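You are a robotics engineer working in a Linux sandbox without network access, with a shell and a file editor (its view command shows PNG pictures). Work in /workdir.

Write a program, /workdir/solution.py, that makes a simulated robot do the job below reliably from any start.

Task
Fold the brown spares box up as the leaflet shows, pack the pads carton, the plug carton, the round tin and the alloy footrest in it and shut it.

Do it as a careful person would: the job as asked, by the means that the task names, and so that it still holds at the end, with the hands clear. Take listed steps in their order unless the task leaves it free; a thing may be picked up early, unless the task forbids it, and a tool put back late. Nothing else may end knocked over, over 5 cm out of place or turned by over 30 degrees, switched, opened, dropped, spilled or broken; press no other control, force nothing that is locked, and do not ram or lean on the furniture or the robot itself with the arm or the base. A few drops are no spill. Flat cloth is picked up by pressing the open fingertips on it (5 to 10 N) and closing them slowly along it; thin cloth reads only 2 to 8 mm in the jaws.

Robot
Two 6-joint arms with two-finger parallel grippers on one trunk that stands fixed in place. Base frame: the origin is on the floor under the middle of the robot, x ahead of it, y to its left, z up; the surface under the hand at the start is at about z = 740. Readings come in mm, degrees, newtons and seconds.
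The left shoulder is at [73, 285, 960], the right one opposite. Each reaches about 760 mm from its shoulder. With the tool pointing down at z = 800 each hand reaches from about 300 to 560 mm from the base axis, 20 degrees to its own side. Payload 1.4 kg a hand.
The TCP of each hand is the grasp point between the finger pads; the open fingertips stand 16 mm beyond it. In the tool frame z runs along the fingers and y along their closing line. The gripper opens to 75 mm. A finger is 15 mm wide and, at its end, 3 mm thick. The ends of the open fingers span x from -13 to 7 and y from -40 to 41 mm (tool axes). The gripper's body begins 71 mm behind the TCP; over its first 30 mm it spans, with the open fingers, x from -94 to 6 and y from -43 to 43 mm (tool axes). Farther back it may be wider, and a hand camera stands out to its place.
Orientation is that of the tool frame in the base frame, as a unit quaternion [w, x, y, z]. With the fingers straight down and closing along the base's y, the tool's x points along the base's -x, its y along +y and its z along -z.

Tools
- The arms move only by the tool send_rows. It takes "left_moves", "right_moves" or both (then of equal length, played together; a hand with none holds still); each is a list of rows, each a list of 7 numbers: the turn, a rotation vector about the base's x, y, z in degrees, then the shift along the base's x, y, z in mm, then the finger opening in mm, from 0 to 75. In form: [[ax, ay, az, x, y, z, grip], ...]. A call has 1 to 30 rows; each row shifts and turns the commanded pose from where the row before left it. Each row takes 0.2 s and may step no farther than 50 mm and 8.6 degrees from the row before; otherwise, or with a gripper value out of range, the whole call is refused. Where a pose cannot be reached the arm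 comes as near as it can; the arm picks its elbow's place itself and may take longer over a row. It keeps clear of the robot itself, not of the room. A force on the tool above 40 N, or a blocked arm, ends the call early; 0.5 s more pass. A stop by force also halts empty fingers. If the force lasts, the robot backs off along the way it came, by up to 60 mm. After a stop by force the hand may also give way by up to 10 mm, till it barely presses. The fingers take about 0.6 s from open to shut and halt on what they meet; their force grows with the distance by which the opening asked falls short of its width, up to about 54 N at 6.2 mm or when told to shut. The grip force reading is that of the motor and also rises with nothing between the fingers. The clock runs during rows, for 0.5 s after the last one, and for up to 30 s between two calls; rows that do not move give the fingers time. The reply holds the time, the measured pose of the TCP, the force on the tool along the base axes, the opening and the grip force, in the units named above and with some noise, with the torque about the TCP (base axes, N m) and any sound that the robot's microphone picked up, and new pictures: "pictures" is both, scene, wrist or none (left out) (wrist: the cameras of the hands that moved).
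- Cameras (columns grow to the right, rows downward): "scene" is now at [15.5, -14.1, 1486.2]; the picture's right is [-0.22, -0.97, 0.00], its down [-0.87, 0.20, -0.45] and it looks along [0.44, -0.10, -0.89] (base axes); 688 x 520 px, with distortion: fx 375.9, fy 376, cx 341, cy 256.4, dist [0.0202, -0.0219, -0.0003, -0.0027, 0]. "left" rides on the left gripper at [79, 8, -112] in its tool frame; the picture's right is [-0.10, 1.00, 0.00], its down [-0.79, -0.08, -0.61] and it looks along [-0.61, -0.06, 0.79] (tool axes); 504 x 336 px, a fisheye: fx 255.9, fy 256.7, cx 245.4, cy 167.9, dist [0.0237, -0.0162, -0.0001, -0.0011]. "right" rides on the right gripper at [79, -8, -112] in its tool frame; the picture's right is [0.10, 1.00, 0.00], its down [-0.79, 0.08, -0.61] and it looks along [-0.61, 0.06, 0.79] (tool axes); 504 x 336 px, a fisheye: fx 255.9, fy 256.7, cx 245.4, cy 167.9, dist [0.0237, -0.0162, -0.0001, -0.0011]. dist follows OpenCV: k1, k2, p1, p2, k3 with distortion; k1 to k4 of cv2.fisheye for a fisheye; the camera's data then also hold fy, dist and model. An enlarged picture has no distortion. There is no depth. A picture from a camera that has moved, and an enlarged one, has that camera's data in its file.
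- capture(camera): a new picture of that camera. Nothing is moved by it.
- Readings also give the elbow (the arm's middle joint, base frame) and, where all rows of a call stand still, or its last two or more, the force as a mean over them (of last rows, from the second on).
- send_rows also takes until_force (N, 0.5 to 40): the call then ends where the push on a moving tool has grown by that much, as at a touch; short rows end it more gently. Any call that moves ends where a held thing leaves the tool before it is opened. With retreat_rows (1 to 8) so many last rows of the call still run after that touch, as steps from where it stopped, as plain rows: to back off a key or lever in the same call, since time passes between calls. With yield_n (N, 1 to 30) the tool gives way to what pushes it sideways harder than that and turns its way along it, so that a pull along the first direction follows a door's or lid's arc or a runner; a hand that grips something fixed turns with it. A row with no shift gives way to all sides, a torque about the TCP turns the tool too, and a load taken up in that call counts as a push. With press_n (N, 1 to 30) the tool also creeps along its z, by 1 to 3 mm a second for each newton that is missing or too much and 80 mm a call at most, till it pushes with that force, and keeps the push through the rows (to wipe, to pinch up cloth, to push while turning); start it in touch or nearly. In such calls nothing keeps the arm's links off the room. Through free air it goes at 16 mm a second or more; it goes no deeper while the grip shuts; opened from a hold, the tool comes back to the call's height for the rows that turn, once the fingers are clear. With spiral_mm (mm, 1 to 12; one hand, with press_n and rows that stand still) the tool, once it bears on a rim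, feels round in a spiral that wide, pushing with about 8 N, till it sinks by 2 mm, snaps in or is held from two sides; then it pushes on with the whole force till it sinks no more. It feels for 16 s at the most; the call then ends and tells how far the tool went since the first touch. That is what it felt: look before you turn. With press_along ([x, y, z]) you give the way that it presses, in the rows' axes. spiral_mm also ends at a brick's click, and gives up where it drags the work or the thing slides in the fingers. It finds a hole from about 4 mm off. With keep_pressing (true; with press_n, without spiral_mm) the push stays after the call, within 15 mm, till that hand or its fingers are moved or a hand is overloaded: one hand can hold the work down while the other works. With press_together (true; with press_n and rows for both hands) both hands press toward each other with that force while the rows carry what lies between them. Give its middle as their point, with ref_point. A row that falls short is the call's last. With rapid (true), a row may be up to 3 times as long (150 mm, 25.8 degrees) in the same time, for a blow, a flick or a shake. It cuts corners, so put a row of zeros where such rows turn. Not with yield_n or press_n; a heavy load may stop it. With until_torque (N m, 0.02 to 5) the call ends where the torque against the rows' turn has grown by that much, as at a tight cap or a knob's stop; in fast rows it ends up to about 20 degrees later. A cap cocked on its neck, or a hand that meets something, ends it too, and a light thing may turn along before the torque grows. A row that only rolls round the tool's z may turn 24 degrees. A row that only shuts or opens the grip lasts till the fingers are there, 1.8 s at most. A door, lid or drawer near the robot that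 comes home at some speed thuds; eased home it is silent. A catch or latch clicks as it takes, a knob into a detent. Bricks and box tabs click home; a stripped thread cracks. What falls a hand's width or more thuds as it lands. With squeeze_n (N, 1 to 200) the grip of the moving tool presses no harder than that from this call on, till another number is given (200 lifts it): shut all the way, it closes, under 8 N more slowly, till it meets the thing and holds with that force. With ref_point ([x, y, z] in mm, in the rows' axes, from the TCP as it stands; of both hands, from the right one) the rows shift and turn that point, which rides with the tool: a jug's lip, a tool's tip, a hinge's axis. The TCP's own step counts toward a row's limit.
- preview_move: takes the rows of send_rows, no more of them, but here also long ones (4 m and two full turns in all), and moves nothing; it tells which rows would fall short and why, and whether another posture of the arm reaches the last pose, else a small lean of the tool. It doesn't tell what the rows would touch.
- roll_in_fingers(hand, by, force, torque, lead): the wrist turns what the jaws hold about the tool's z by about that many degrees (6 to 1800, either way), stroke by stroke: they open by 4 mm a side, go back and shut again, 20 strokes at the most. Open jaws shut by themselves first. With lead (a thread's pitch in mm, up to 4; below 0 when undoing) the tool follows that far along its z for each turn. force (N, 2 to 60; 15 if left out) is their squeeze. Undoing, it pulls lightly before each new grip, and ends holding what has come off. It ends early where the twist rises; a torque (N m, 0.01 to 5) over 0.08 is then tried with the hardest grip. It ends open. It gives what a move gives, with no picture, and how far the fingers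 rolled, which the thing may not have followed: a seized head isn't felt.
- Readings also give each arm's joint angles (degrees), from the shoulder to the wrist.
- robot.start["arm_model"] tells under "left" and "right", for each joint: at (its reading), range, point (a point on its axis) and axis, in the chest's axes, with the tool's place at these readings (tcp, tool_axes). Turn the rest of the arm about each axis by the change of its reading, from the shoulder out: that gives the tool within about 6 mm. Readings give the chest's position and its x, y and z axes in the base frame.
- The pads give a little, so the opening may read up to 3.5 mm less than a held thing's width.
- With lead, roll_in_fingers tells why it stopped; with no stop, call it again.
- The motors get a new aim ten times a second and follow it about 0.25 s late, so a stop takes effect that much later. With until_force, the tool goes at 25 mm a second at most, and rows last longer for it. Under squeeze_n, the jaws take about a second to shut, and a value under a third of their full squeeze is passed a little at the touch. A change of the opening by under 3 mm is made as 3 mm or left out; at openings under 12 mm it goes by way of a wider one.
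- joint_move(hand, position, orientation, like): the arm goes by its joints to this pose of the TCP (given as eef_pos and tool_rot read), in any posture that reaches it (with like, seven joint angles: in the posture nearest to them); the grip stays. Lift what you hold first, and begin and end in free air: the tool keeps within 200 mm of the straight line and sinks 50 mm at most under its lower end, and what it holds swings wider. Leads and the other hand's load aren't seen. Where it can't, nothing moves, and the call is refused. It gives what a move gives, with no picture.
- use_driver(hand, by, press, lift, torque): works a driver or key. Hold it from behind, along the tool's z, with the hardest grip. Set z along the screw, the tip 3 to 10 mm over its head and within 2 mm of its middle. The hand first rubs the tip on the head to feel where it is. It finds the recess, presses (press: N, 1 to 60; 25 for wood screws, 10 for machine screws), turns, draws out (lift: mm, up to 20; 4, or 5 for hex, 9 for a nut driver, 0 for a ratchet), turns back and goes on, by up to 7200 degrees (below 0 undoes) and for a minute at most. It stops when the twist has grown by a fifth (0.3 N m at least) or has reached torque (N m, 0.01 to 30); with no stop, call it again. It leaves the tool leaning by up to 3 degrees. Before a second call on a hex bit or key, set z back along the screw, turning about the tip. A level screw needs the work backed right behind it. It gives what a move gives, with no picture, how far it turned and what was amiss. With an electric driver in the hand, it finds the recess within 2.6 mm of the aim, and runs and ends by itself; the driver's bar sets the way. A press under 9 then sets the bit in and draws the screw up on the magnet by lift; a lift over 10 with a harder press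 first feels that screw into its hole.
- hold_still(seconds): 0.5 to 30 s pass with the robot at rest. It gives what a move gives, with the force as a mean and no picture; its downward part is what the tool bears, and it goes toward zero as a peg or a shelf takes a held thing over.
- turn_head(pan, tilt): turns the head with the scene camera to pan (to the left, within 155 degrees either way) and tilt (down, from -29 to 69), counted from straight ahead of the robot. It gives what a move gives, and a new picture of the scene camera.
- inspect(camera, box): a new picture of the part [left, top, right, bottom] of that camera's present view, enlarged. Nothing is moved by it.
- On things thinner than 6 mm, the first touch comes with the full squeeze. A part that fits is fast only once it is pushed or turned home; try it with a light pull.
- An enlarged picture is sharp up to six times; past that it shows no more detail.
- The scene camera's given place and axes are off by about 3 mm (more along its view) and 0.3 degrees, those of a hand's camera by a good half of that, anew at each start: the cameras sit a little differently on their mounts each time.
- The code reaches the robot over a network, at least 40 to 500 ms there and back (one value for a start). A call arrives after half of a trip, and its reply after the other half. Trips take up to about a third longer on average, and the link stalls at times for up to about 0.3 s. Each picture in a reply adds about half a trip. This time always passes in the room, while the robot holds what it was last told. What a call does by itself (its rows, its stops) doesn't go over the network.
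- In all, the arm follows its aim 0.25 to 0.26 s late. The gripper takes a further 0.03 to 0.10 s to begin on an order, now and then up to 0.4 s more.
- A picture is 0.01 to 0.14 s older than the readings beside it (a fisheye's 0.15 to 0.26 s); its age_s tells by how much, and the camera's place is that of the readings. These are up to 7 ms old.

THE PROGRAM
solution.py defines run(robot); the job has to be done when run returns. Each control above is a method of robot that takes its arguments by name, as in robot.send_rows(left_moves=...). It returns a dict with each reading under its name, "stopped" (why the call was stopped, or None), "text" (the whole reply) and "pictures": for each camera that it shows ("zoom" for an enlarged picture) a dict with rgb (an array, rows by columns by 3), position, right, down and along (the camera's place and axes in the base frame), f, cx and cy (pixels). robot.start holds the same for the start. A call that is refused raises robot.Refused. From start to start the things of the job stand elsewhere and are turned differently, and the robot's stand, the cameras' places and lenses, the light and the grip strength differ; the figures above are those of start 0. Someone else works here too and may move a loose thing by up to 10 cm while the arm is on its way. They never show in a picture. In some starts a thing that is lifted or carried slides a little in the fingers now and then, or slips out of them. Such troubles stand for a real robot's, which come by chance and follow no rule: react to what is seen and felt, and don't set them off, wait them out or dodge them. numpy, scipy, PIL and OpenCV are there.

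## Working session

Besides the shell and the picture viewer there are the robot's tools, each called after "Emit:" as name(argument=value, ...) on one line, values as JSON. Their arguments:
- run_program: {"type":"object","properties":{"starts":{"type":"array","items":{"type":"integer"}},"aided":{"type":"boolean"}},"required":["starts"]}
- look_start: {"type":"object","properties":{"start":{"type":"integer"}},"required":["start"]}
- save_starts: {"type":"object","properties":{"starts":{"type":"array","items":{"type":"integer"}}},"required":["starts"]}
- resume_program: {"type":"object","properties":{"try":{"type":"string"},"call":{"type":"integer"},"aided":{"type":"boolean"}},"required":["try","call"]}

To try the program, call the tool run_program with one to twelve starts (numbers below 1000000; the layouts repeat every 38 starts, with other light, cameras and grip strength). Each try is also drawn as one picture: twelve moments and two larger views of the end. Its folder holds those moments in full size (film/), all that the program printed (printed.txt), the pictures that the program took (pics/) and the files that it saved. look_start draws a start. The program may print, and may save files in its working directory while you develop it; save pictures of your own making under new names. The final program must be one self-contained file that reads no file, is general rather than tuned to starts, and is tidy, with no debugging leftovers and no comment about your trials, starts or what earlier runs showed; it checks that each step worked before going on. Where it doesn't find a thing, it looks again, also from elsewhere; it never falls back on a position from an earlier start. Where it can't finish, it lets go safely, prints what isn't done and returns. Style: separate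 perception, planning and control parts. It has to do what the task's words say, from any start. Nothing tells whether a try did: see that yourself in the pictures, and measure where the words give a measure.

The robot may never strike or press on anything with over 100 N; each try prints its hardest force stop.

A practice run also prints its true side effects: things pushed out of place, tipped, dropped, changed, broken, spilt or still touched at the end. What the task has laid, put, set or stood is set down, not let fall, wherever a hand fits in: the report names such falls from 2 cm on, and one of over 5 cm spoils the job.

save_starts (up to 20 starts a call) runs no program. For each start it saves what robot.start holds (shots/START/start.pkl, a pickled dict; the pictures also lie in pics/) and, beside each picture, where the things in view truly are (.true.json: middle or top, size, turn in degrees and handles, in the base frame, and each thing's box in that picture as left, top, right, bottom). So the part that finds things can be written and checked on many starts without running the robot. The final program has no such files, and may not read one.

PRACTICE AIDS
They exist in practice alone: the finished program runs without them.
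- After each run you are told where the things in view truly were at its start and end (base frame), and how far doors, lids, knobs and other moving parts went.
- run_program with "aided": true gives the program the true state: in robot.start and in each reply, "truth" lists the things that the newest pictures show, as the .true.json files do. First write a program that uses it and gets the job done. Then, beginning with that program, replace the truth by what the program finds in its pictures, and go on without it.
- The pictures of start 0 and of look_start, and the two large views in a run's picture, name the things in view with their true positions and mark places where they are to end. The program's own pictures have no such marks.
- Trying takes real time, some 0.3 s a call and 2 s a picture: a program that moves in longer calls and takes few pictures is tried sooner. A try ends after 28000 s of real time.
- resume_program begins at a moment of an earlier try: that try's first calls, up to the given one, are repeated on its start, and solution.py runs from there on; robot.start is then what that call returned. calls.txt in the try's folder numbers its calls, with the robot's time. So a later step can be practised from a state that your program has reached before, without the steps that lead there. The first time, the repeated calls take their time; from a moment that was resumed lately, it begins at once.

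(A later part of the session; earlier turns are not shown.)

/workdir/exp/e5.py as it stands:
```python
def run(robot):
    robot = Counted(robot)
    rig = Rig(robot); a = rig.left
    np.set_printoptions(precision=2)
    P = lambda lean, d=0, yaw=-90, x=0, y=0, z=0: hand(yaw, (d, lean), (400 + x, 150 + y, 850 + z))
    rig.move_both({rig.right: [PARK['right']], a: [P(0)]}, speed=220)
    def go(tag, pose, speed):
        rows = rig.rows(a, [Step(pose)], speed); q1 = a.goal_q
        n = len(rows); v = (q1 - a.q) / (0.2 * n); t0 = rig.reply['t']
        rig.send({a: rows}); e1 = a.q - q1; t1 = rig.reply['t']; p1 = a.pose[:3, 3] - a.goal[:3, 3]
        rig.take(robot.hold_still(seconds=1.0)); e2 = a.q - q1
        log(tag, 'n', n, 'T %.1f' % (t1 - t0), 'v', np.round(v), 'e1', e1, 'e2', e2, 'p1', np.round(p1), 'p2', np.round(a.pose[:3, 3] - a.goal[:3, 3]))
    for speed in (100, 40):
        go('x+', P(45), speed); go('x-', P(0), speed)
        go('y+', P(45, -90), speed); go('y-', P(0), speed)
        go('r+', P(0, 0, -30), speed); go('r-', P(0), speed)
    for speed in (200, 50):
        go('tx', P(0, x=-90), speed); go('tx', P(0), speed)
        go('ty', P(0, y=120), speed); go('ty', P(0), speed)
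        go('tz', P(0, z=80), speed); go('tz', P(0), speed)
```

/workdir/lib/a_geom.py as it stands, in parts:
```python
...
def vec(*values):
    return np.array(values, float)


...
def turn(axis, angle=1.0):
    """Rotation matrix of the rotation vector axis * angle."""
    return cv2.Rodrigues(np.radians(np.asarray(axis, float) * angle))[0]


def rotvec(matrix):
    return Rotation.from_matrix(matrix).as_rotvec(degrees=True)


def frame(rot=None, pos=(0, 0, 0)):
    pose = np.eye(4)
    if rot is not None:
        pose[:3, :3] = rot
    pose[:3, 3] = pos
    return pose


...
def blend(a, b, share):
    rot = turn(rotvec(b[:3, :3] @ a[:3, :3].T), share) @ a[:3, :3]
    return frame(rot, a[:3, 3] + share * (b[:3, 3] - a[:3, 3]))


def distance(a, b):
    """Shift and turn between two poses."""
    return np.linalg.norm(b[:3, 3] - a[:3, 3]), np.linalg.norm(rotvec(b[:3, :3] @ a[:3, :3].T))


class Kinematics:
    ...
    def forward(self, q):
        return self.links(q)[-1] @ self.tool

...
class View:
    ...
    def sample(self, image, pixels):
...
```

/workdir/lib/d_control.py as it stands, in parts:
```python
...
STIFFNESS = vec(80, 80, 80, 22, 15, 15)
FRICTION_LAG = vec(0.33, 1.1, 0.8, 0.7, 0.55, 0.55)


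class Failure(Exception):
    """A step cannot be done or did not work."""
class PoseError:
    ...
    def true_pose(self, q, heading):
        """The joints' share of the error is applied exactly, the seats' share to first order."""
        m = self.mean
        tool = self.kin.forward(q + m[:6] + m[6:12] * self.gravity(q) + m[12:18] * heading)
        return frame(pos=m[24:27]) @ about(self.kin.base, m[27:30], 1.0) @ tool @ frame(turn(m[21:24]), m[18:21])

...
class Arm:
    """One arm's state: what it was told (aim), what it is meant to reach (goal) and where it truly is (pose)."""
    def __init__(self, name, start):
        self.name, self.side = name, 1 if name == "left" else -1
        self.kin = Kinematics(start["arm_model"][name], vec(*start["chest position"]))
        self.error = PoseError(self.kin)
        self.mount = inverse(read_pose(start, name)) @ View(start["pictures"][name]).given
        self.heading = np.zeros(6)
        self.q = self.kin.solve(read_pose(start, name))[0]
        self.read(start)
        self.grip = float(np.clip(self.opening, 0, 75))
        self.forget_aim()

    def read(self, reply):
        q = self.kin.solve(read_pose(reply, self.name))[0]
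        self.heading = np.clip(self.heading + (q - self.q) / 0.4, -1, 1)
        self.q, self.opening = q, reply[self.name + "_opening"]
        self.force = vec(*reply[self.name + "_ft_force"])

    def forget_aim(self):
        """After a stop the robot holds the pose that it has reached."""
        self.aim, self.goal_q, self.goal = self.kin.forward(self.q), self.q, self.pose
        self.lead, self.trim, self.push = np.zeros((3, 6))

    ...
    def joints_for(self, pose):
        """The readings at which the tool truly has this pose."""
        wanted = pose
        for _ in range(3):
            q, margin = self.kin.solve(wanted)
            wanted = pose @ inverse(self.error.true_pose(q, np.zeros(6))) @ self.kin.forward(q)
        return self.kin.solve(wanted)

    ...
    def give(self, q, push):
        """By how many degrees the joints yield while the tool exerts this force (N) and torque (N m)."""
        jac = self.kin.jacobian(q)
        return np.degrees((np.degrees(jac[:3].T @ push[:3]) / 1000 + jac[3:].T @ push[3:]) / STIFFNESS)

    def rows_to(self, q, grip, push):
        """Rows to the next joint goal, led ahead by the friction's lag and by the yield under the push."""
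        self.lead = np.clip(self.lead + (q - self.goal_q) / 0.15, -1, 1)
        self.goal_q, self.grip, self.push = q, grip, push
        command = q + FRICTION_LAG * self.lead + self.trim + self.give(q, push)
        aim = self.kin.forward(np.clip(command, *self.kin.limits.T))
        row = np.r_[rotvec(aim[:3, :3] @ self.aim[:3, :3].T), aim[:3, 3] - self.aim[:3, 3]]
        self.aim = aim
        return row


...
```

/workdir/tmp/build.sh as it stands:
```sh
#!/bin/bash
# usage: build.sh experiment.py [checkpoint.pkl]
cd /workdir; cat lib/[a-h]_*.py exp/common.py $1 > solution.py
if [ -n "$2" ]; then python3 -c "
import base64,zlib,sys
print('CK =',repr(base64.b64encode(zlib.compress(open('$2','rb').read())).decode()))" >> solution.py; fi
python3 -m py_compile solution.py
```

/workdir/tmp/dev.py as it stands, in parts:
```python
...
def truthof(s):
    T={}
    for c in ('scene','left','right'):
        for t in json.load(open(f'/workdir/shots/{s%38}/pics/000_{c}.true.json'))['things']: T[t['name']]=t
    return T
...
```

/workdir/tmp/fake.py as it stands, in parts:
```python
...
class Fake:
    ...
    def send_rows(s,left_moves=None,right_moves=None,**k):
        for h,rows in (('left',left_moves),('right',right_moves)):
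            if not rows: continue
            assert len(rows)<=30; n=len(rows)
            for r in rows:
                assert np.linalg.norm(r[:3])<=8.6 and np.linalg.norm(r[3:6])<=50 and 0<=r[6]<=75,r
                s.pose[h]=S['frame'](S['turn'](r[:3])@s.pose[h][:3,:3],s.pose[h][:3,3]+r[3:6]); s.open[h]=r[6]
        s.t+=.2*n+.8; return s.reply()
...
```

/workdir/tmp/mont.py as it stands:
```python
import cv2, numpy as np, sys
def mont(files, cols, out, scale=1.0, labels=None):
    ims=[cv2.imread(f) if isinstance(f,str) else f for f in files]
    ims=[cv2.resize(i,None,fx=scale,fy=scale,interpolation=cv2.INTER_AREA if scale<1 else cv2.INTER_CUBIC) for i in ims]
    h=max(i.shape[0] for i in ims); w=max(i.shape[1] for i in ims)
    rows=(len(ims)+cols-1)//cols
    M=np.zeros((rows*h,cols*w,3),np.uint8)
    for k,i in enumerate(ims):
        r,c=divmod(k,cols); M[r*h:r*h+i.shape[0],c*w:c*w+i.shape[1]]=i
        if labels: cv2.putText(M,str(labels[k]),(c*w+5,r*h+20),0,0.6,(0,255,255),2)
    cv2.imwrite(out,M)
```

```bash
cd /workdir && python3 - <<'EOF'
s=open('lib/d_control.py').read()
s=s.replace("FRICTION_LAG = vec(0.33, 1.1, 0.8, 0.7, 0.55, 0.55)\n","FRICTION_LAG = vec(0.33, 1.1, 0.8, 0.7, 0.55, 0.55)\nWRIST_DELAY = vec(0, 0, 0, 0.17, 0.16, 0.13)\nROW_TIME = 0.2\n")
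s=s.replace("""        self.heading = np.zeros(6)
        self.q =""","""        self.heading, self.trim = np.zeros((2, 6))
        self.q =""")
s=s.replace("self.lead, self.trim, self.push = np.zeros((3, 6))","self.lead, self.push = np.zeros((2, 6))")
s=s[:s.index("    def rows_to(self")]
s+='''    def sample(self, steps, speed):
        """Joint angles, opening and push for each row along straight legs between the waypoints."""
        samples, pose, grip, push = [], self.goal, self.grip, self.push
        for step in steps:
            shift, angle = distance(pose, step.pose)
            target = grip if step.grip is None else step.grip
            count = int(np.ceil(max(shift / (ROW_TIME * speed), angle / min(6.0, 0.06 * speed), abs(target - grip) / 25,
                                    np.linalg.norm((step.push - push)[:3]) / 5, step.wait / ROW_TIME, 0.5) - 1e-6))
            for share in np.arange(1, count + 1) / count:
                q, margin = self.joints_for(blend(pose, step.pose, share))
                if margin < -1:
                    raise Failure("the %s arm cannot reach %s" % (self.name, np.round(step.pose[:3, 3])))
                samples.append((q, grip + (target - grip) * share, push + (step.push - push) * share))
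            pose, grip, push = step.pose, target, step.push
        return samples

    def rows(self, samples):
        """The samples as rows, led ahead by the friction's lag, the wrist's delay and the yield under the push."""
        rows, samples = [], samples + samples[-1:]
        for n, (q, self.grip, self.push) in enumerate(samples):
            rate = (samples[min(n + 1, len(samples) - 1)][0] - self.goal_q) / (2 * ROW_TIME)
            self.lead = np.clip(self.lead + (q - self.goal_q) / 0.15, -1, 1)
            self.goal_q = q
            command = q + FRICTION_LAG * self.lead + WRIST_DELAY * rate + self.trim + self.give(q, self.push)
            aim = self.kin.forward(np.clip(command, *self.kin.limits.T))
            row = np.r_[rotvec(aim[:3, :3] @ self.aim[:3, :3].T), aim[:3, 3] - self.aim[:3, 3]]
            row /= max(1.0, np.linalg.norm(row[:3]) / 8.55, np.linalg.norm(row[3:]) / 49.5)
            self.aim = frame(turn(row[:3]) @ self.aim[:3, :3], self.aim[:3, 3] + row[3:])
            rows.append([*map(float, row), float(np.clip(self.grip, 0, 75))])
        self.goal = self.error.true_pose(self.goal_q, np.zeros(6))
        return rows


class Step:
    """A waypoint: true tool pose, finger opening (None: unchanged), the force that a point of the tool pushes with,
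    a further torque, and the least time for the leg."""

    def __init__(self, pose, grip=None, push=(0, 0, 0), at=(0, 0, 16), torque=(0, 0, 0), wait=0.0):
        self.pose, self.grip, self.wait = pose, grip, wait
        self.push = np.r_[push, np.cross(pose[:3, :3] @ at, push) / 1000 + torque]


class Rig:
    """Sends paths to the robot and keeps both arms' state."""

    def __init__(self, robot):
        self.robot = robot
        self.left, self.right = Arm("left", robot.start), Arm("right", robot.start)
        self.arms = (self.left, self.right)
        self.reply = robot.start

    def other(self, arm):
        return self.right if arm is self.left else self.left

    def take(self, reply):
        self.reply = reply
        for arm in self.arms:
            if arm.name + "_eef_pos" in reply:
                arm.read(reply)
        return reply

    def move(self, arm, *steps, **options):
        return self.move_both({arm: steps}, **options)

    def move_both(self, paths, speed=150.0, free=False, **options):
        """Follow the waypoints at speed mm a second; free: they end in free air, where the miss trims the joints.
        Returns why the robot stopped early, or None."""
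        plans = {arm: arm.sample([s if isinstance(s, Step) else Step(s) for s in steps], speed)
                 for arm, steps in paths.items()}
        length = max(len(samples) for samples in plans.values())
        for part in np.array_split(np.arange(length), int(np.ceil(length / 29))):
            moves = {arm.name + "_moves": arm.rows([samples[min(n, len(samples) - 1)] for n in part])
                     for arm, samples in plans.items()}
            reply = self.take(self.robot.send_rows(**moves, **options))
            if reply["stopped"]:
                for arm in self.arms:
                    arm.forget_aim()
                return reply["stopped"]
        for arm in plans if free else ():
            arm.trim = np.clip(arm.trim + 0.3 * np.clip(arm.goal_q - arm.q, -0.8, 0.8), -1.0, 1.0)
        return None
'''
open('lib/d_control.py','w').write(s)
s=open('exp/e5.py').read()
a=s.index("        rows = rig.rows"); b=s.index("        rig.take(robot.hold")
s=s[:a]+"        q0, t0 = a.q, rig.reply['t']; rig.move(a, pose, speed=speed, free=True); q1 = a.goal_q; t1 = rig.reply['t']; n = 0; v = (q1 - q0) / (t1 - t0 - 1.1); e1 = a.q - q1; p1 = a.pose[:3, 3] - a.goal[:3, 3]\n"+s[b:]
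s=s.replace("for speed in (100, 40):","for speed in (100,):").replace("(200, 50)","(200,)").replace("seconds=1.0","seconds=0.5").replace("'n', n, 'T %.1f' % (t1 - t0), ","")
open('exp/e5.py','w').write(s)
EOF
tmp/build.sh exp/e5.py; python3 tmp/fake.py 31 | tail -1
```

```text
dry run ended: t 36 calls 25 pics 0
```

Emit:
run_program(starts=[69], aided=true)

```text
start 69: the program ran to its end; ended at 46 s after 25 calls; force stops 0; side effects: none; picture: runs/016_start69/film.png
truly, at the start (base frame, mm): brown spares box middle [432.0, 77.0, 741.0], turned -3.0 degrees; pads carton middle [396.0, -259.0, 750.0], turned 18.0 degrees; brown spares box inside top [432.0, 79.0, 743.0], turned -3.0 degrees; plug carton middle [460.0, -370.0, 750.0], turned -86.0 degrees; round tin middle [233.0, -145.0, 750.0], turned 157.0 degrees; alloy footrest middle [436.0, -174.0, 750.0], turned -15.0 degrees; brown spares box left side middle [314.0, 84.0, 741.0], turned to 0.0 degrees (shut 90.0, open 0.0); brown spares box left front ear middle [308.0, -29.0, 741.0], turned to -0.0 degrees (shut 90.0, open 0.0); brown spares box left back ear middle [320.0, 196.0, 741.0], turned to 0.0 degrees (shut 90.0, open 0.0); brown spares box front wall middle [426.0, -36.0, 741.0], turned to -0.0 degrees (shut 90.0, open 0.0); brown spares box back wall middle [438.0, 191.0, 741.0], turned to -0.0 degrees (shut 90.0, open 0.0); brown spares box wall top middle [424.0, -66.0, 741.0], turned to -0.0 degrees (shut 90.0, open 0.0); brown spares box inner wall middle [423.0, -95.0, 741.0], turned to -0.0 degrees (shut 90.0, open 0.0); brown spares box right side middle [550.0, 71.0, 741.0], turned to 0.0 degrees (shut 90.0, open 0.0); brown spares box left lid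 wing middle [336.0, 308.0, 741.0], turned to 0.0 degrees (shut 90.0, open 0.0); brown spares box right front ear middle [544.0, -41.0, 741.0], turned to -0.0 degrees (shut 90.0, open 0.0)
truly, at the end (base frame, mm): brown spares box middle [432.0, 77.0, 741.0], turned -3.0 degrees; pads carton middle [396.0, -259.0, 750.0], turned 18.0 degrees; brown spares box inside top [432.0, 79.0, 743.0], turned -3.0 degrees; plug carton middle [460.0, -370.0, 750.0], turned -86.0 degrees; round tin middle [233.0, -145.0, 750.0], turned 157.0 degrees; alloy footrest middle [436.0, -174.0, 750.0], turned -15.0 degrees; brown spares box back wall middle [438.0, 191.0, 741.0], turned to -0.0 degrees (shut 90.0, open 0.0); brown spares box left back ear middle [320.0, 196.0, 741.0], turned to 0.0 degrees (shut 90.0, open 0.0); brown spares box left side middle [314.0, 84.0, 741.0], turned to 0.0 degrees (shut 90.0, open 0.0); brown spares box lid middle [444.0, 298.0, 741.0], turned to 0.0 degrees (shut 90.0, open 0.0); brown spares box right back ear middle [556.0, 184.0, 741.0], turned to 0.0 degrees (shut 90.0, open 0.0); brown spares box right side middle [550.0, 71.0, 741.0], turned to 0.0 degrees (shut 90.0, open 0.0); brown spares box left lid wing middle [336.0, 308.0, 741.0], turned to 0.0 degrees (shut 90.0, open 0.0); brown spares box front wall middle [426.0, -36.0, 741.0], turned to -0.0 degrees (shut 90.0, open 0.0); brown spares box left front ear middle [308.0, -29.0, 741.0], turned to -0.0 degrees (shut 90.0, open 0.0); brown spares box wall top middle [424.0, -66.0, 741.0], turned to -0.0 degrees (shut 90.0, open 0.0)
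truly, parts that move: brown spares box left side turns from 90 (shut) to 0 (open) degrees: 0 at the start, 0 to 0 on the way, 0 at the end; brown spares box left front ear turns from 90 (shut) to 0 (open) degrees: -0 at the start, -0 to -0 on the way, -0 at the end; brown spares box left back ear turns from 90 (shut) to 0 (open) degrees: 0 at the start, 0 to 0 on the way, 0 at the end; brown spares box front wall turns from 90 (shut) to 0 (open) degrees: -0 at the start, -0 to -0 on the way, -0 at the end; brown spares box back wall turns from 90 (shut) to 0 (open) degrees: -0 at the start, -0 to -0 on the way, -0 at the end; brown spares box wall top turns from 90 (shut) to 0 (open) degrees: -0 at the start, -0 to -0 on the way, -0 at the end; brown spares box inner wall turns from 90 (shut) to 0 (open) degrees: -0 at the start, -0 to -0 on the way, -0 at the end; brown spares box right side turns from 90 (shut) to 0 (open) degrees: 0 at the start, 0 to 0 on the way, 0 at the end
```

```bash
cd /workdir; cat runs/016_start69/log.txt | sed 's/  */ /g'; python3 - <<'EOF'
import sys; sys.path.insert(0,'/workdir/tmp')
from dev import *
for s in range(38):
    T=truthof(s); f=lambda n:('%4d%5d%5d'%(*T[n]['centre'][:2],T[n].get('yaw',0)) if n in T else ' '*13+'-')
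    print('%2d'%s,'|'.join(f(n) for n in ('brown spares box','pads carton','plug carton','round tin','alloy footrest','leaflet')))
EOF
```

```text
x+ v [ 9. -13. 31. -42. 19. 3.] e1 [ 0.23 -0.47 0.11 0.36 0.19 0.21] e2 [ 0.26 -0.51 0.2 0.19 0.23 0.28] p1 [-1. 0. 1.] p2 [-1. 0. 1.]
x- v [ -8. 13. -29. 40. -18. -3.] e1 [-0.21 0.55 -0.44 0.61 -0.43 -0.13] e2 [-0.27 0.61 -0.56 0.67 -0.43 -0.19] p1 [-1. 0. -1.] p2 [-1. 0. -1.]
y+ v [-13. -6. 13. -12. -27. -11.] e1 [-0.2 0.26 0.02 0.07 -0.13 -0.34] e2 [-0.17 0.23 0.05 0.06 0.06 -0.23] p1 [-1. 1. -2.] p2 [-1. 1. -2.]
y- v [ 13. 6. -13. 12. 28. 11.] e1 [ 0.13 -0.03 0.05 0.31 0.53 -0.19] e2 [ 0.14 -0.07 0.08 0.21 0.5 -0.18] p1 [-0. 2. 1.] p2 [-0. 2. 1.]
r+ v [-3. 3. -4. 1. -0. 27.] e1 [-0.09 -0.43 0.49 -0.14 0.32 -0.1 ] e2 [-0.09 -0.41 0.45 -0.12 0.32 -0.11] p1 [-1. 1. 1.] p2 [-1. 1. 1.]
r- v [ 3. -2. 4. -1. -0. -27.] e1 [ 0.17 0.35 0.26 -0.46 0.36 0.17] e2 [ 0.17 0.28 0.34 -0.59 0.33 0.18] p1 [ 0. 1. -3.] p2 [ 0. 0. -3.]
tx v [ 16. -31. 43. -12. -1. 16.] e1 [ 0.18 0.12 -0.28 -0.23 -0.19 0.03] e2 [ 0.2 0.17 -0.34 -0.22 -0.19 0.21] p1 [ 2. -2. 0.] p2 [ 2. -2. 0.]
tx v [-12. 21. -31. 10. 0. -12.] e1 [-0.18 0.16 -0.36 0.5 -0.19 -0.18] e2 [-0.14 0.06 -0.21 0.3 -0.11 -0.14] p1 [-0. 0. 1.] p2 [-0. 0. 1.]
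ty v [-34. -17. 27. -9. 1. -34.] e1 [-0.35 0.04 -0.22 0. 0.43 0.14] e2 [-0.4 0.03 -0.29 -0.01 0.36 0.09] p1 [1. 2. 1.] p2 [2. 2. 1.]
ty v [ 35. 17. -26. 9. -1. 35.] e1 [ 0.35 0.21 -0.64 0.49 -0.62 -0.13] e2 [ 0.34 0.12 -0.51 0.42 -0.5 -0.07] p1 [ 0. -3. 1.] p2 [-0. -3. 1.]
tz v [ -1. -11. -43. 55. 2. -0.] e1 [-0.03 -0.56 -1.54 0.86 -0.63 -0.18] e2 [-0.01 -0.42 -1.74 1.15 -0.56 -0.16] p1 [ 2. -3. 9.] p2 [ 2. -3. 10.]
tz v [ 0. 6. 25. -30. 1. 0.] e1 [ 0.33 -0.04 0.9 -0.62 -0.45 0.17] e2 [ 0.34 -0.07 0.97 -0.66 -0.45 0.18] p1 [-3. -1. -3.] p2 [-3. -1. -4.]
 0  319   23   41| 398 -225   61| 610 -132   32| 360 -388  -67| 300 -242  -61|             -
 1  373  203  -22| 283 -154 -109| 363  -99  102| 488 -113  -23| 423  -63  -99|             -
 2  412  230  -13| 392  -27  -28| 526   -2  -23| 454 -194  -25| 276  -83  -11|             -
 3  324  182   18| 223  -91  -31| 388 -351   80| 346 -237  -93| 509   -5 -169|             -
 4  346  110  -25| 343 -184  161| 558 -130 -170| 515   -6  -16| 537 -243   29|             -
 5  340  229   14| 372  -17 -172| 533  -28   40| 299 -187   71| 430 -141 -157|             -
 6  416  288   -9| 436 -318  160| 566  -28 -151| 412   -1   22| 353 -105 -134|             -
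 7  436  144   -5| 523 -240  156| 558 -116   81| 422 -156 -177| 232 -233 -169|             -
 8  427  103   21| 289 -179 -115| 566 -128   56| 393 -246   15| 507 -328   23|             -
 9  323  225   34| 515 -135   49| 357  -74  -63| 190  -83   75| 267 -331   43|             -
10  410  248  -25| 390 -143  155| 361 -229  -12| 611  -45  123| 481  -48 -173|             -
11  463  238   21| 438 -195  180| 588  -53  -23| 432  -44  -45| 694  -62  122|             -
12  294  140    7| 371 -294  -49| 308 -140   78| 384 -160  -23| 477  -71  111|             -
13  438  184  -14| 307 -111  123| 564 -222 -158| 372 -429   95| 472 -161   -8|             -
14  307   89  -30| 472  -78    4| 562 -166  111| 473 -200  160| 296 -133   42|             -
15  415   91   -2| 313 -242  144| 372 -407  125| 613 -305 -178| 423 -274  144|             -
16  469  212    5| 285  -79  -34| 634 -196  -10| 455 -282  109| 468 -126   28|             -
17  477  208  -29| 471  -54  -72| 433 -215  -10| 339 -184  -19| 565 -193  -24|             -
18  476  362  -23| 342   64 -126| 466   32  133| 312 -128  110| 500  -83  -22|             -
19  322   78   16| 498 -246  146| 496 -152  142| 237 -187   63| 344 -290  -93|             -
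20  378  139  -19| 538 -170   41| 415 -238  -10| 310 -258  -82| 254 -166  -84|             -
21  427  180   -3| 227  -84 -137| 406  -86  154| 430 -205  -76| 304 -225  -31|             -
22  392  269   14| 305   60  -10| 460  -74   55| 403 -222  160| 323  -69  139|             -
23  452   61   -5| 259 -254   86| 587 -304  -89| 416 -264 -146| 343 -297  -91|             -
24  375  233    8| 489  -15 -113| 653   35 -157| 514 -170  168| 355 -126  119|             -
25  434  279   31| 262  -65  101| 549 -154 -127| 373 -164   73| 359   12 -139|             -
26  465  201  -15| 439 -283 -113| 621 -120 -117| 460  -85   89| 375 -131  131|             -
27  326  328    1| 409  -42  -91| 567  -65  -11| 260 -183  100| 413 -240   50|             -
28  264  195  -35| 368 -101  -39| 370 -209  -57| 284 -224  143| 498 -225   60| 624  150  -93
29  438  161   -4| 418 -280  -76| 616 -212 -139| 504 -158   74| 291 -259  166|             -
30  495  243   13| 367 -264 -161| 490  -50 -165| 212  -34  155| 390  -15  122|             -
31  432   77   -3| 396 -259   18| 460 -370  -86| 233 -145  157| 436 -174  -15|             -
32  340  174    9| 308 -100  -77| 458 -115   90| 401 -280  -40| 251 -232  -85|             -
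33  506  111   12| 592 -162  -14| 516 -243  -22| 399 -136 -126| 670 -284  -36|             -
34  379  114  -33| 371 -254  156| 495 -155  -21| 498 -344  -47| 317 -137 -165|             -
35  431  122   14| 466 -210  160| 563 -105   70| 528 -387  -56| 329 -354 -101|             -
36  365  196  -33| 502  -96 -180| 351 -197   45| 512 -172   93| 618   22  -85|             -
37  394   43   27| 384 -244 -137| 500 -421   92| 630 -289 -161| 562 -205   26|             -
```

```bash
cd /workdir; wc -l lib/*.py exp/*.py tmp/*.py; cat lib/a_geom.py lib/b_model.py
```

```text
  256 lib/a_geom.py
   82 lib/b_model.py
  188 lib/c_vision.py
  205 lib/d_control.py
   95 lib/e_eyes.py
   36 exp/cal.py
   40 exp/cal2.py
   85 exp/common.py
   29 exp/e1.py
   33 exp/e2.py
   44 exp/e3.py
   61 exp/e4.py
   18 exp/e5.py
   13 tmp/an3.py
   31 tmp/an_cal.py
   32 tmp/an_cal2.py
   22 tmp/dev.py
   53 tmp/fake.py
   22 tmp/hv.py
   20 tmp/kin.py
   11 tmp/mont.py
   26 tmp/ortho.py
    9 tmp/pics.py
   28 tmp/viz.py
 1439 total
import cv2
import numpy as np
from scipy.linalg import block_diag
from scipy.optimize import nnls
from scipy.spatial import ConvexHull
from scipy.spatial.transform import Rotation

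# ======================================================================
# Geometry: frames, arm kinematics, cameras (mm and degrees throughout)
# ======================================================================

TABLE_Z = 740.0
X, Y, Z = np.eye(3)


def vec(*values):
    return np.array(values, float)


def unit(v):
    return np.asarray(v, float) / np.linalg.norm(v)


def wrap(angle):
    return (angle + 180.0) % 360.0 - 180.0


def sind(angle):
    return np.sin(np.radians(angle))


def cosd(angle):
    return np.cos(np.radians(angle))


def turn(axis, angle=1.0):
    """Rotation matrix of the rotation vector axis * angle."""
    return cv2.Rodrigues(np.radians(np.asarray(axis, float) * angle))[0]


def rotvec(matrix):
    return Rotation.from_matrix(matrix).as_rotvec(degrees=True)


def frame(rot=None, pos=(0, 0, 0)):
    pose = np.eye(4)
    if rot is not None:
        pose[:3, :3] = rot
    pose[:3, 3] = pos
    return pose


def inverse(pose):
    return frame(pose[:3, :3].T, -pose[:3, :3].T @ pose[:3, 3])


def apply(pose, points):
    return np.asarray(points, float) @ pose[:3, :3].T + pose[:3, 3]


def about(point, axis, angle):
    """The rigid motion that turns about a line."""
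    rot = turn(axis, angle)
    return frame(rot, np.asarray(point, float) - rot @ np.asarray(point, float))


def blend(a, b, share):
    rot = turn(rotvec(b[:3, :3] @ a[:3, :3].T), share) @ a[:3, :3]
    return frame(rot, a[:3, 3] + share * (b[:3, 3] - a[:3, 3]))


def distance(a, b):
    """Shift and turn between two poses."""
    return np.linalg.norm(b[:3, 3] - a[:3, 3]), np.linalg.norm(rotvec(b[:3, :3] @ a[:3, :3].T))


class Kinematics:
    """Closed-form model of one arm, built from the robot's own description."""

    JOINTS = (0, 1, 3, 4, 5, 6)
    HOME = vec(0, 0, 90, 0, 90, 0)

    def __init__(self, model, chest):
        points = [vec(*model["point"][j]) + chest for j in self.JOINTS]
        axes = [unit(model["axis"][j]) for j in self.JOINTS]
        tool = frame(np.array(model["tool_axes"], float).T, vec(*model["tcp"]) + chest)
        for n, j in enumerate(self.JOINTS):
            motion = about(points[n], axes[n], self.HOME[n] - model["at"][j])
            for k in range(n + 1, 6):
                points[k], axes[k] = apply(motion, points[k]), motion[:3, :3] @ axes[k]
            tool = motion @ tool
        self.points, self.axes = np.array(points), np.round(axes)
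        self.tool = frame(np.round(tool[:3, :3]), tool[:3, 3])
        self.limits = np.array([model["range"][j] for j in self.JOINTS], float)
        self.base = self.points[0]
        self.wrist = vec(self.points[4][0], self.base[1], self.points[5][2])
        self.wrist_in_tool = apply(inverse(self.tool), self.wrist)

    def links(self, q):
        motions, motion = [], np.eye(4)
        for point, axis, angle in zip(self.points, self.axes, q - self.HOME):
            motion = motion @ about(point, axis, angle)
            motions.append(motion)
        return motions

    def forward(self, q):
        return self.links(q)[-1] @ self.tool

    def jacobian(self, q):
        """Tool shift (mm) and turn (degrees) per degree of each joint."""
        motions = self.links(q)
        tcp = (motions[-1] @ self.tool)[:3, 3]
        columns = []
        for motion, point, axis in zip(motions, self.points, self.axes):
            axis = motion[:3, :3] @ axis
            columns.append(np.r_[np.radians(np.cross(axis, tcp - apply(motion, point))), axis])
        return np.array(columns).T

    def solve(self, pose):
        """Elbow-up joint angles for a tool pose, and the margin to the nearest limit (below 0: out of reach)."""
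        wrist = apply(pose, self.wrist_in_tool) - self.base
        yaw = np.degrees(np.arctan2(wrist[1], wrist[0]))
        rot = turn(Z, -yaw) @ pose[:3, :3]
        side = np.degrees(np.arcsin(np.clip(rot[1, 2], -1, 1)))
        pitch = wrap(np.degrees(np.arctan2(-rot[2, 2], rot[0, 2])) - 45) + 45
        roll = (turn(Y, pitch) @ turn(Z, side)).T @ rot @ self.tool[:3, :3].T
        roll = np.degrees(np.arctan2(roll[2, 1], roll[1, 1]))
        shoulder = self.points[1] - self.base
        upper, fore = self.points[2] - self.points[1], self.points[3] - self.points[2]
        link = self.wrist[0] - self.points[3][0]
        out = np.hypot(wrist[0], wrist[1]) - link * cosd(pitch) - shoulder[0]
        up = wrist[2] + link * sind(pitch) - shoulder[2]
        a, b, c = upper[2], np.hypot(fore[0], fore[2]), np.hypot(out, up)
        reach = min(c, a + b - 1e-3)
        bend = np.degrees(np.arccos(np.clip((reach ** 2 - a * a - b * b) / (2 * a * b), -1, 1)))
        q2 = np.degrees(np.arctan2(out, up) - np.arctan2(b * sind(bend), a + b * cosd(bend)))
        q3 = bend + np.degrees(np.arctan2(fore[2], fore[0]))
        q = vec(yaw * self.axes[0][2], q2, q3, wrap(pitch - q2 - q3 + 90),
                90 + side * self.axes[4][2], roll * self.axes[5][0])
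        margin = min((q - self.limits[:, 0]).min(), (self.limits[:, 1] - q).min(), (a + b - c) / 2)
        return q, margin


class View:
    """A picture with its camera; pose is the camera's frame (right, down, along) in the world."""

    def __init__(self, data):
        self.rgb = np.asarray(data["rgb"])
        axes = np.array([data["right"], data["down"], data["along"]], float).T
        self.given = frame(Rotation.from_matrix(axes).as_matrix(), data["position"])
        self.pose = self.given
        self.focal = vec(data["f"], data.get("fy", data["f"]))
        self.centre = vec(data["cx"], data["cy"])
        self.model = data.get("model")
        self.dist = np.asarray(data.get("dist", np.zeros(5)), float)
        self.size = vec(self.rgb.shape[1], self.rgb.shape[0])

    def project(self, points, pose=None):
        local = apply(inverse(self.pose if pose is None else pose), points)
        x, y, z = local[..., 0], local[..., 1], local[..., 2]
        k = self.dist
        if self.model == "fisheye":
            radius = np.maximum(np.hypot(x, y), 1e-9)
            t = np.arctan2(radius, z)
            t2 = np.minimum(t, 1.4) ** 2
            scale = t * (1 + t2 * (k[0] + t2 * (k[1] + t2 * (k[2] + t2 * k[3])))) / radius
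            a, b = x * scale, y * scale
        else:
            z = np.maximum(z, 1.0)
            a, b = x / z, y / z
            r2 = np.minimum(a * a + b * b, 2.5)
            gain = 1 + r2 * (k[0] + r2 * (k[1] + r2 * k[4]))
            a, b = (a * gain + 2 * k[2] * a * b + k[3] * (r2 + 2 * a * a),
                    b * gain + k[2] * (r2 + 2 * b * b) + 2 * k[3] * a * b)
        return np.stack([a, b], -1) * self.focal + self.centre

    def rays(self, pixels):
        """Unit directions in the world of the given pixels."""
        flat = ((np.asarray(pixels, float) - self.centre) / self.focal).reshape(-1, 1, 2)
        if self.model == "fisheye":
            flat = cv2.fisheye.undistortPoints(flat, np.eye(3), self.dist[:4])
        else:
            flat = cv2.undistortPoints(flat, np.eye(3), self.dist)
        rays = np.c_[flat.reshape(-1, 2), np.ones(len(flat))] @ self.pose[:3, :3].T
        return rays / np.linalg.norm(rays, axis=1, keepdims=True)

    def inside(self, pixels, border=0):
        ok = np.all((pixels >= border) & (pixels <= self.size - 1 - border), axis=-1)
        if self.model == "fisheye":
            ok &= np.linalg.norm((pixels - self.centre) / self.focal, axis=-1) < 1.03
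        return ok

    def sample(self, image, pixels):
        pixels = np.asarray(pixels, np.float32)
        shape = pixels.shape[:-1]
        grid = pixels.reshape(-1, shape[-1], 2)
        values = cv2.remap(image, grid[..., 0].copy(), grid[..., 1].copy(), cv2.INTER_LINEAR,
                           borderMode=cv2.BORDER_REPLICATE)
        return values.reshape(shape + image.shape[2:])


def corners(xs, ys, zs):
    return [(x, y, z) for x in xs for y in ys for z in zs]


def hand_parts(opening):
    """The hand as convex point sets in the tool frame: two fingers, body, wrist, camera."""
    fingers = []
    for s in (-1, 1):
        inner = s * opening / 2
        fingers.append(corners((-3, 6), (inner, inner + 3 * s), (16,))
                       + corners((-60, 8), (inner, inner + 22 * s), (-55,))
                       + corners((-92, 8), (inner, inner + 22 * s), (-71,)))
    return [np.array(part, float) for part in fingers + [
        corners((-94, 8), (-52, 52), (-66, -101)),
        corners((-78, -10), (-34, 34), (-101, -200)),
        corners((68, 100), (-22, 22), (-106, -138)) + corners((-12,), (-8, 8), (-112, -130))]]


def gap(a, b):
    """Distance between two convex point sets; 0 if they overlap."""
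    points = (a[:, None] - b[None]).reshape(-1, 3)
    weights = nnls(np.vstack([points.T, np.full(len(points), 1e4)]), vec(0, 0, 0, 1e4), maxiter=2000)[0]
    return np.linalg.norm(weights @ points)


def clearance(these, those, enough=60.0):
    """Least distance between two lists of convex point sets, up to enough."""
    for a in these:
        for b in those:
            if np.maximum(a.min(0) - b.max(0), b.min(0) - a.max(0)).max() < enough:
                enough = min(enough, gap(a, b))
    return enough


def hidden_by(hulls, points, eye, margin):
    """Which points lie behind any of the convex point sets, as seen from the eye."""
    hidden = np.zeros(len(points), bool)
    for hull in hulls:
        planes = ConvexHull(hull).equations
        start = planes[:, :3] @ eye + planes[:, 3] - margin
        rate = (points - eye) @ planes[:, :3].T
        share = -start / np.where(np.abs(rate) < 1e-9, 1e-9, rate)
        enter = np.where(rate < 0, share, 0).max(1)
        leave = np.where(rate >= 0, share, 1).min(1)
        hidden |= enter < np.minimum(leave, 1)
    return hidden


def arm_parts(kin, q):
    """Upper arm, forearm and wrist motors as convex point sets in the world."""
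    motions, p = kin.links(q), kin.points
    parts = ((1, p[1], corners((-38, 38), (-42, 42), (-30, 300))),
             (2, p[2], corners((-35,), (-42, 42), (-35, 95)) + corners((280,), (-38, 38), (25, 95))),
             (3, p[3], corners((-35, 105), (-38, 38), (-35, 90))))
    return [apply(motions[link], origin + np.array(points, float)) for link, origin, points in parts]


# ======================================================================
# The blank. Box frame: origin under the floor's middle, y towards the lid
# ======================================================================

CARD = 2.8


class Panel:
    """A rigid panel of the flat blank; a positive fold lifts it off the bench."""

    def __init__(self, parent, outline, outward=(0, 0), offset=0.0, creases=()):
        self.parent = parent
        self.outline = np.array(outline, float)
        self.outward = vec(*outward, 0)
        self.hinge = self.outward * offset + Z * CARD / 2
        self.axis = np.cross(self.outward, Z)
        self.creases = creases


def symmetric(half):
    return list(half) + [(-x, y) for x, y in reversed(half)]


def make_panels():
    """Each outline's last edge is its own crease; creases lists the edges that join other panels."""
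    panels = {
        "floor": Panel(None, symmetric([(91.5, -86.6), (91.5, 86.6)]), creases=(0, 1, 2)),
        "front": Panel("floor", symmetric([(91.5, -86.6), (91.5, -89.5), (93.2, -95), (93.2, -139.7)]),
                       (0, -1), 86.6, (3,)),
        "top": Panel("front", symmetric([(89.2, -139.7), (89.0, -146.4)]), (0, -1), 139.7, (1,)),
        "inner": Panel("top", symmetric([(89.0, -146.4), (86.6, -197.3), (68.8, -197.3), (66.8, -200.2),
                                         (35.2, -200.2), (33.2, -197.3)]), (0, -1), 146.4),
        "back": Panel("floor", symmetric([(91.5, 86.6), (91.5, 139.6)]), (0, 1), 86.6, (1,)),
        "lid": Panel("back", symmetric([(87.4, 139.6), (87.4, 145.7), (87.4, 294.5), (87.4, 302.0)]),
                     (0, 1), 139.6, (1, 3, 5)),
        "flap": Panel("lid", symmetric([(82.3, 302.0), (70.8, 346.0)]), (0, 1), 302.0),
    }
    for name, s in (("near", -1), ("far", 1)):
        panels[name] = Panel("floor", [(s * 91.5, -83.3), (s * 144.4, -83.3), (s * 144.4, 83.3), (s * 91.5, 83.3)],
                             (s, 0), 91.5, (0, 2))
        for end, e in (("front", -1), ("back", 1)):
            ear = [(94.6, 83.3), (94.6, 142.8), (132.5, 142.8), (142.3, 123.4), (142.3, 83.3)]
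            panels[name + "_" + end] = Panel(name, [(s * x, e * y) for x, y in ear], (0, e), 83.3)
        wing = [(87.4, 145.7), (96, 147.5), (106, 154), (114.5, 163.5), (122.5, 176.5), (132, 195), (132, 276),
                (87.4, 294.5)]
        panels[name + "_wing"] = Panel("lid", [(s * x, y) for x, y in wing], (s, 0), 87.4)
    return panels


PANELS = make_panels()
SLOTS = [np.array([(s * 32.7, -77.5), (s * 69, -77.5), (s * 69, -82.2), (s * 32.7, -82.2)], float) for s in (-1, 1)]


class Box:
    """Where the blank lies (x, y, yaw) and how far each crease is folded."""

    def __init__(self, x, y, yaw, **folds):
        self.state = dict({name: 0.0 for name in PANELS}, x=x, y=y, yaw=yaw, z=0.0, roll=0.0, pitch=0.0)
        self.state.update(folds)

    def changed(self, **values):
        return Box(**dict(self.state, **values))

    def __getitem__(self, key):
        return self.state[key]

    @property
    def pose(self):
        s = self.state
        return frame(turn(Z, s["yaw"]) @ turn(vec(s["roll"], s["pitch"], 0)), (s["x"], s["y"], TABLE_Z + s["z"]))

    def frames(self):
        """For each panel the motion from the flat blank's coordinates into the world."""
        frames = {}
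        for name, panel in PANELS.items():
            if panel.parent is None:
                frames[name] = self.pose
            else:
                frames[name] = frames[panel.parent] @ about(panel.hinge, panel.axis, self.state[name])
        return frames
```

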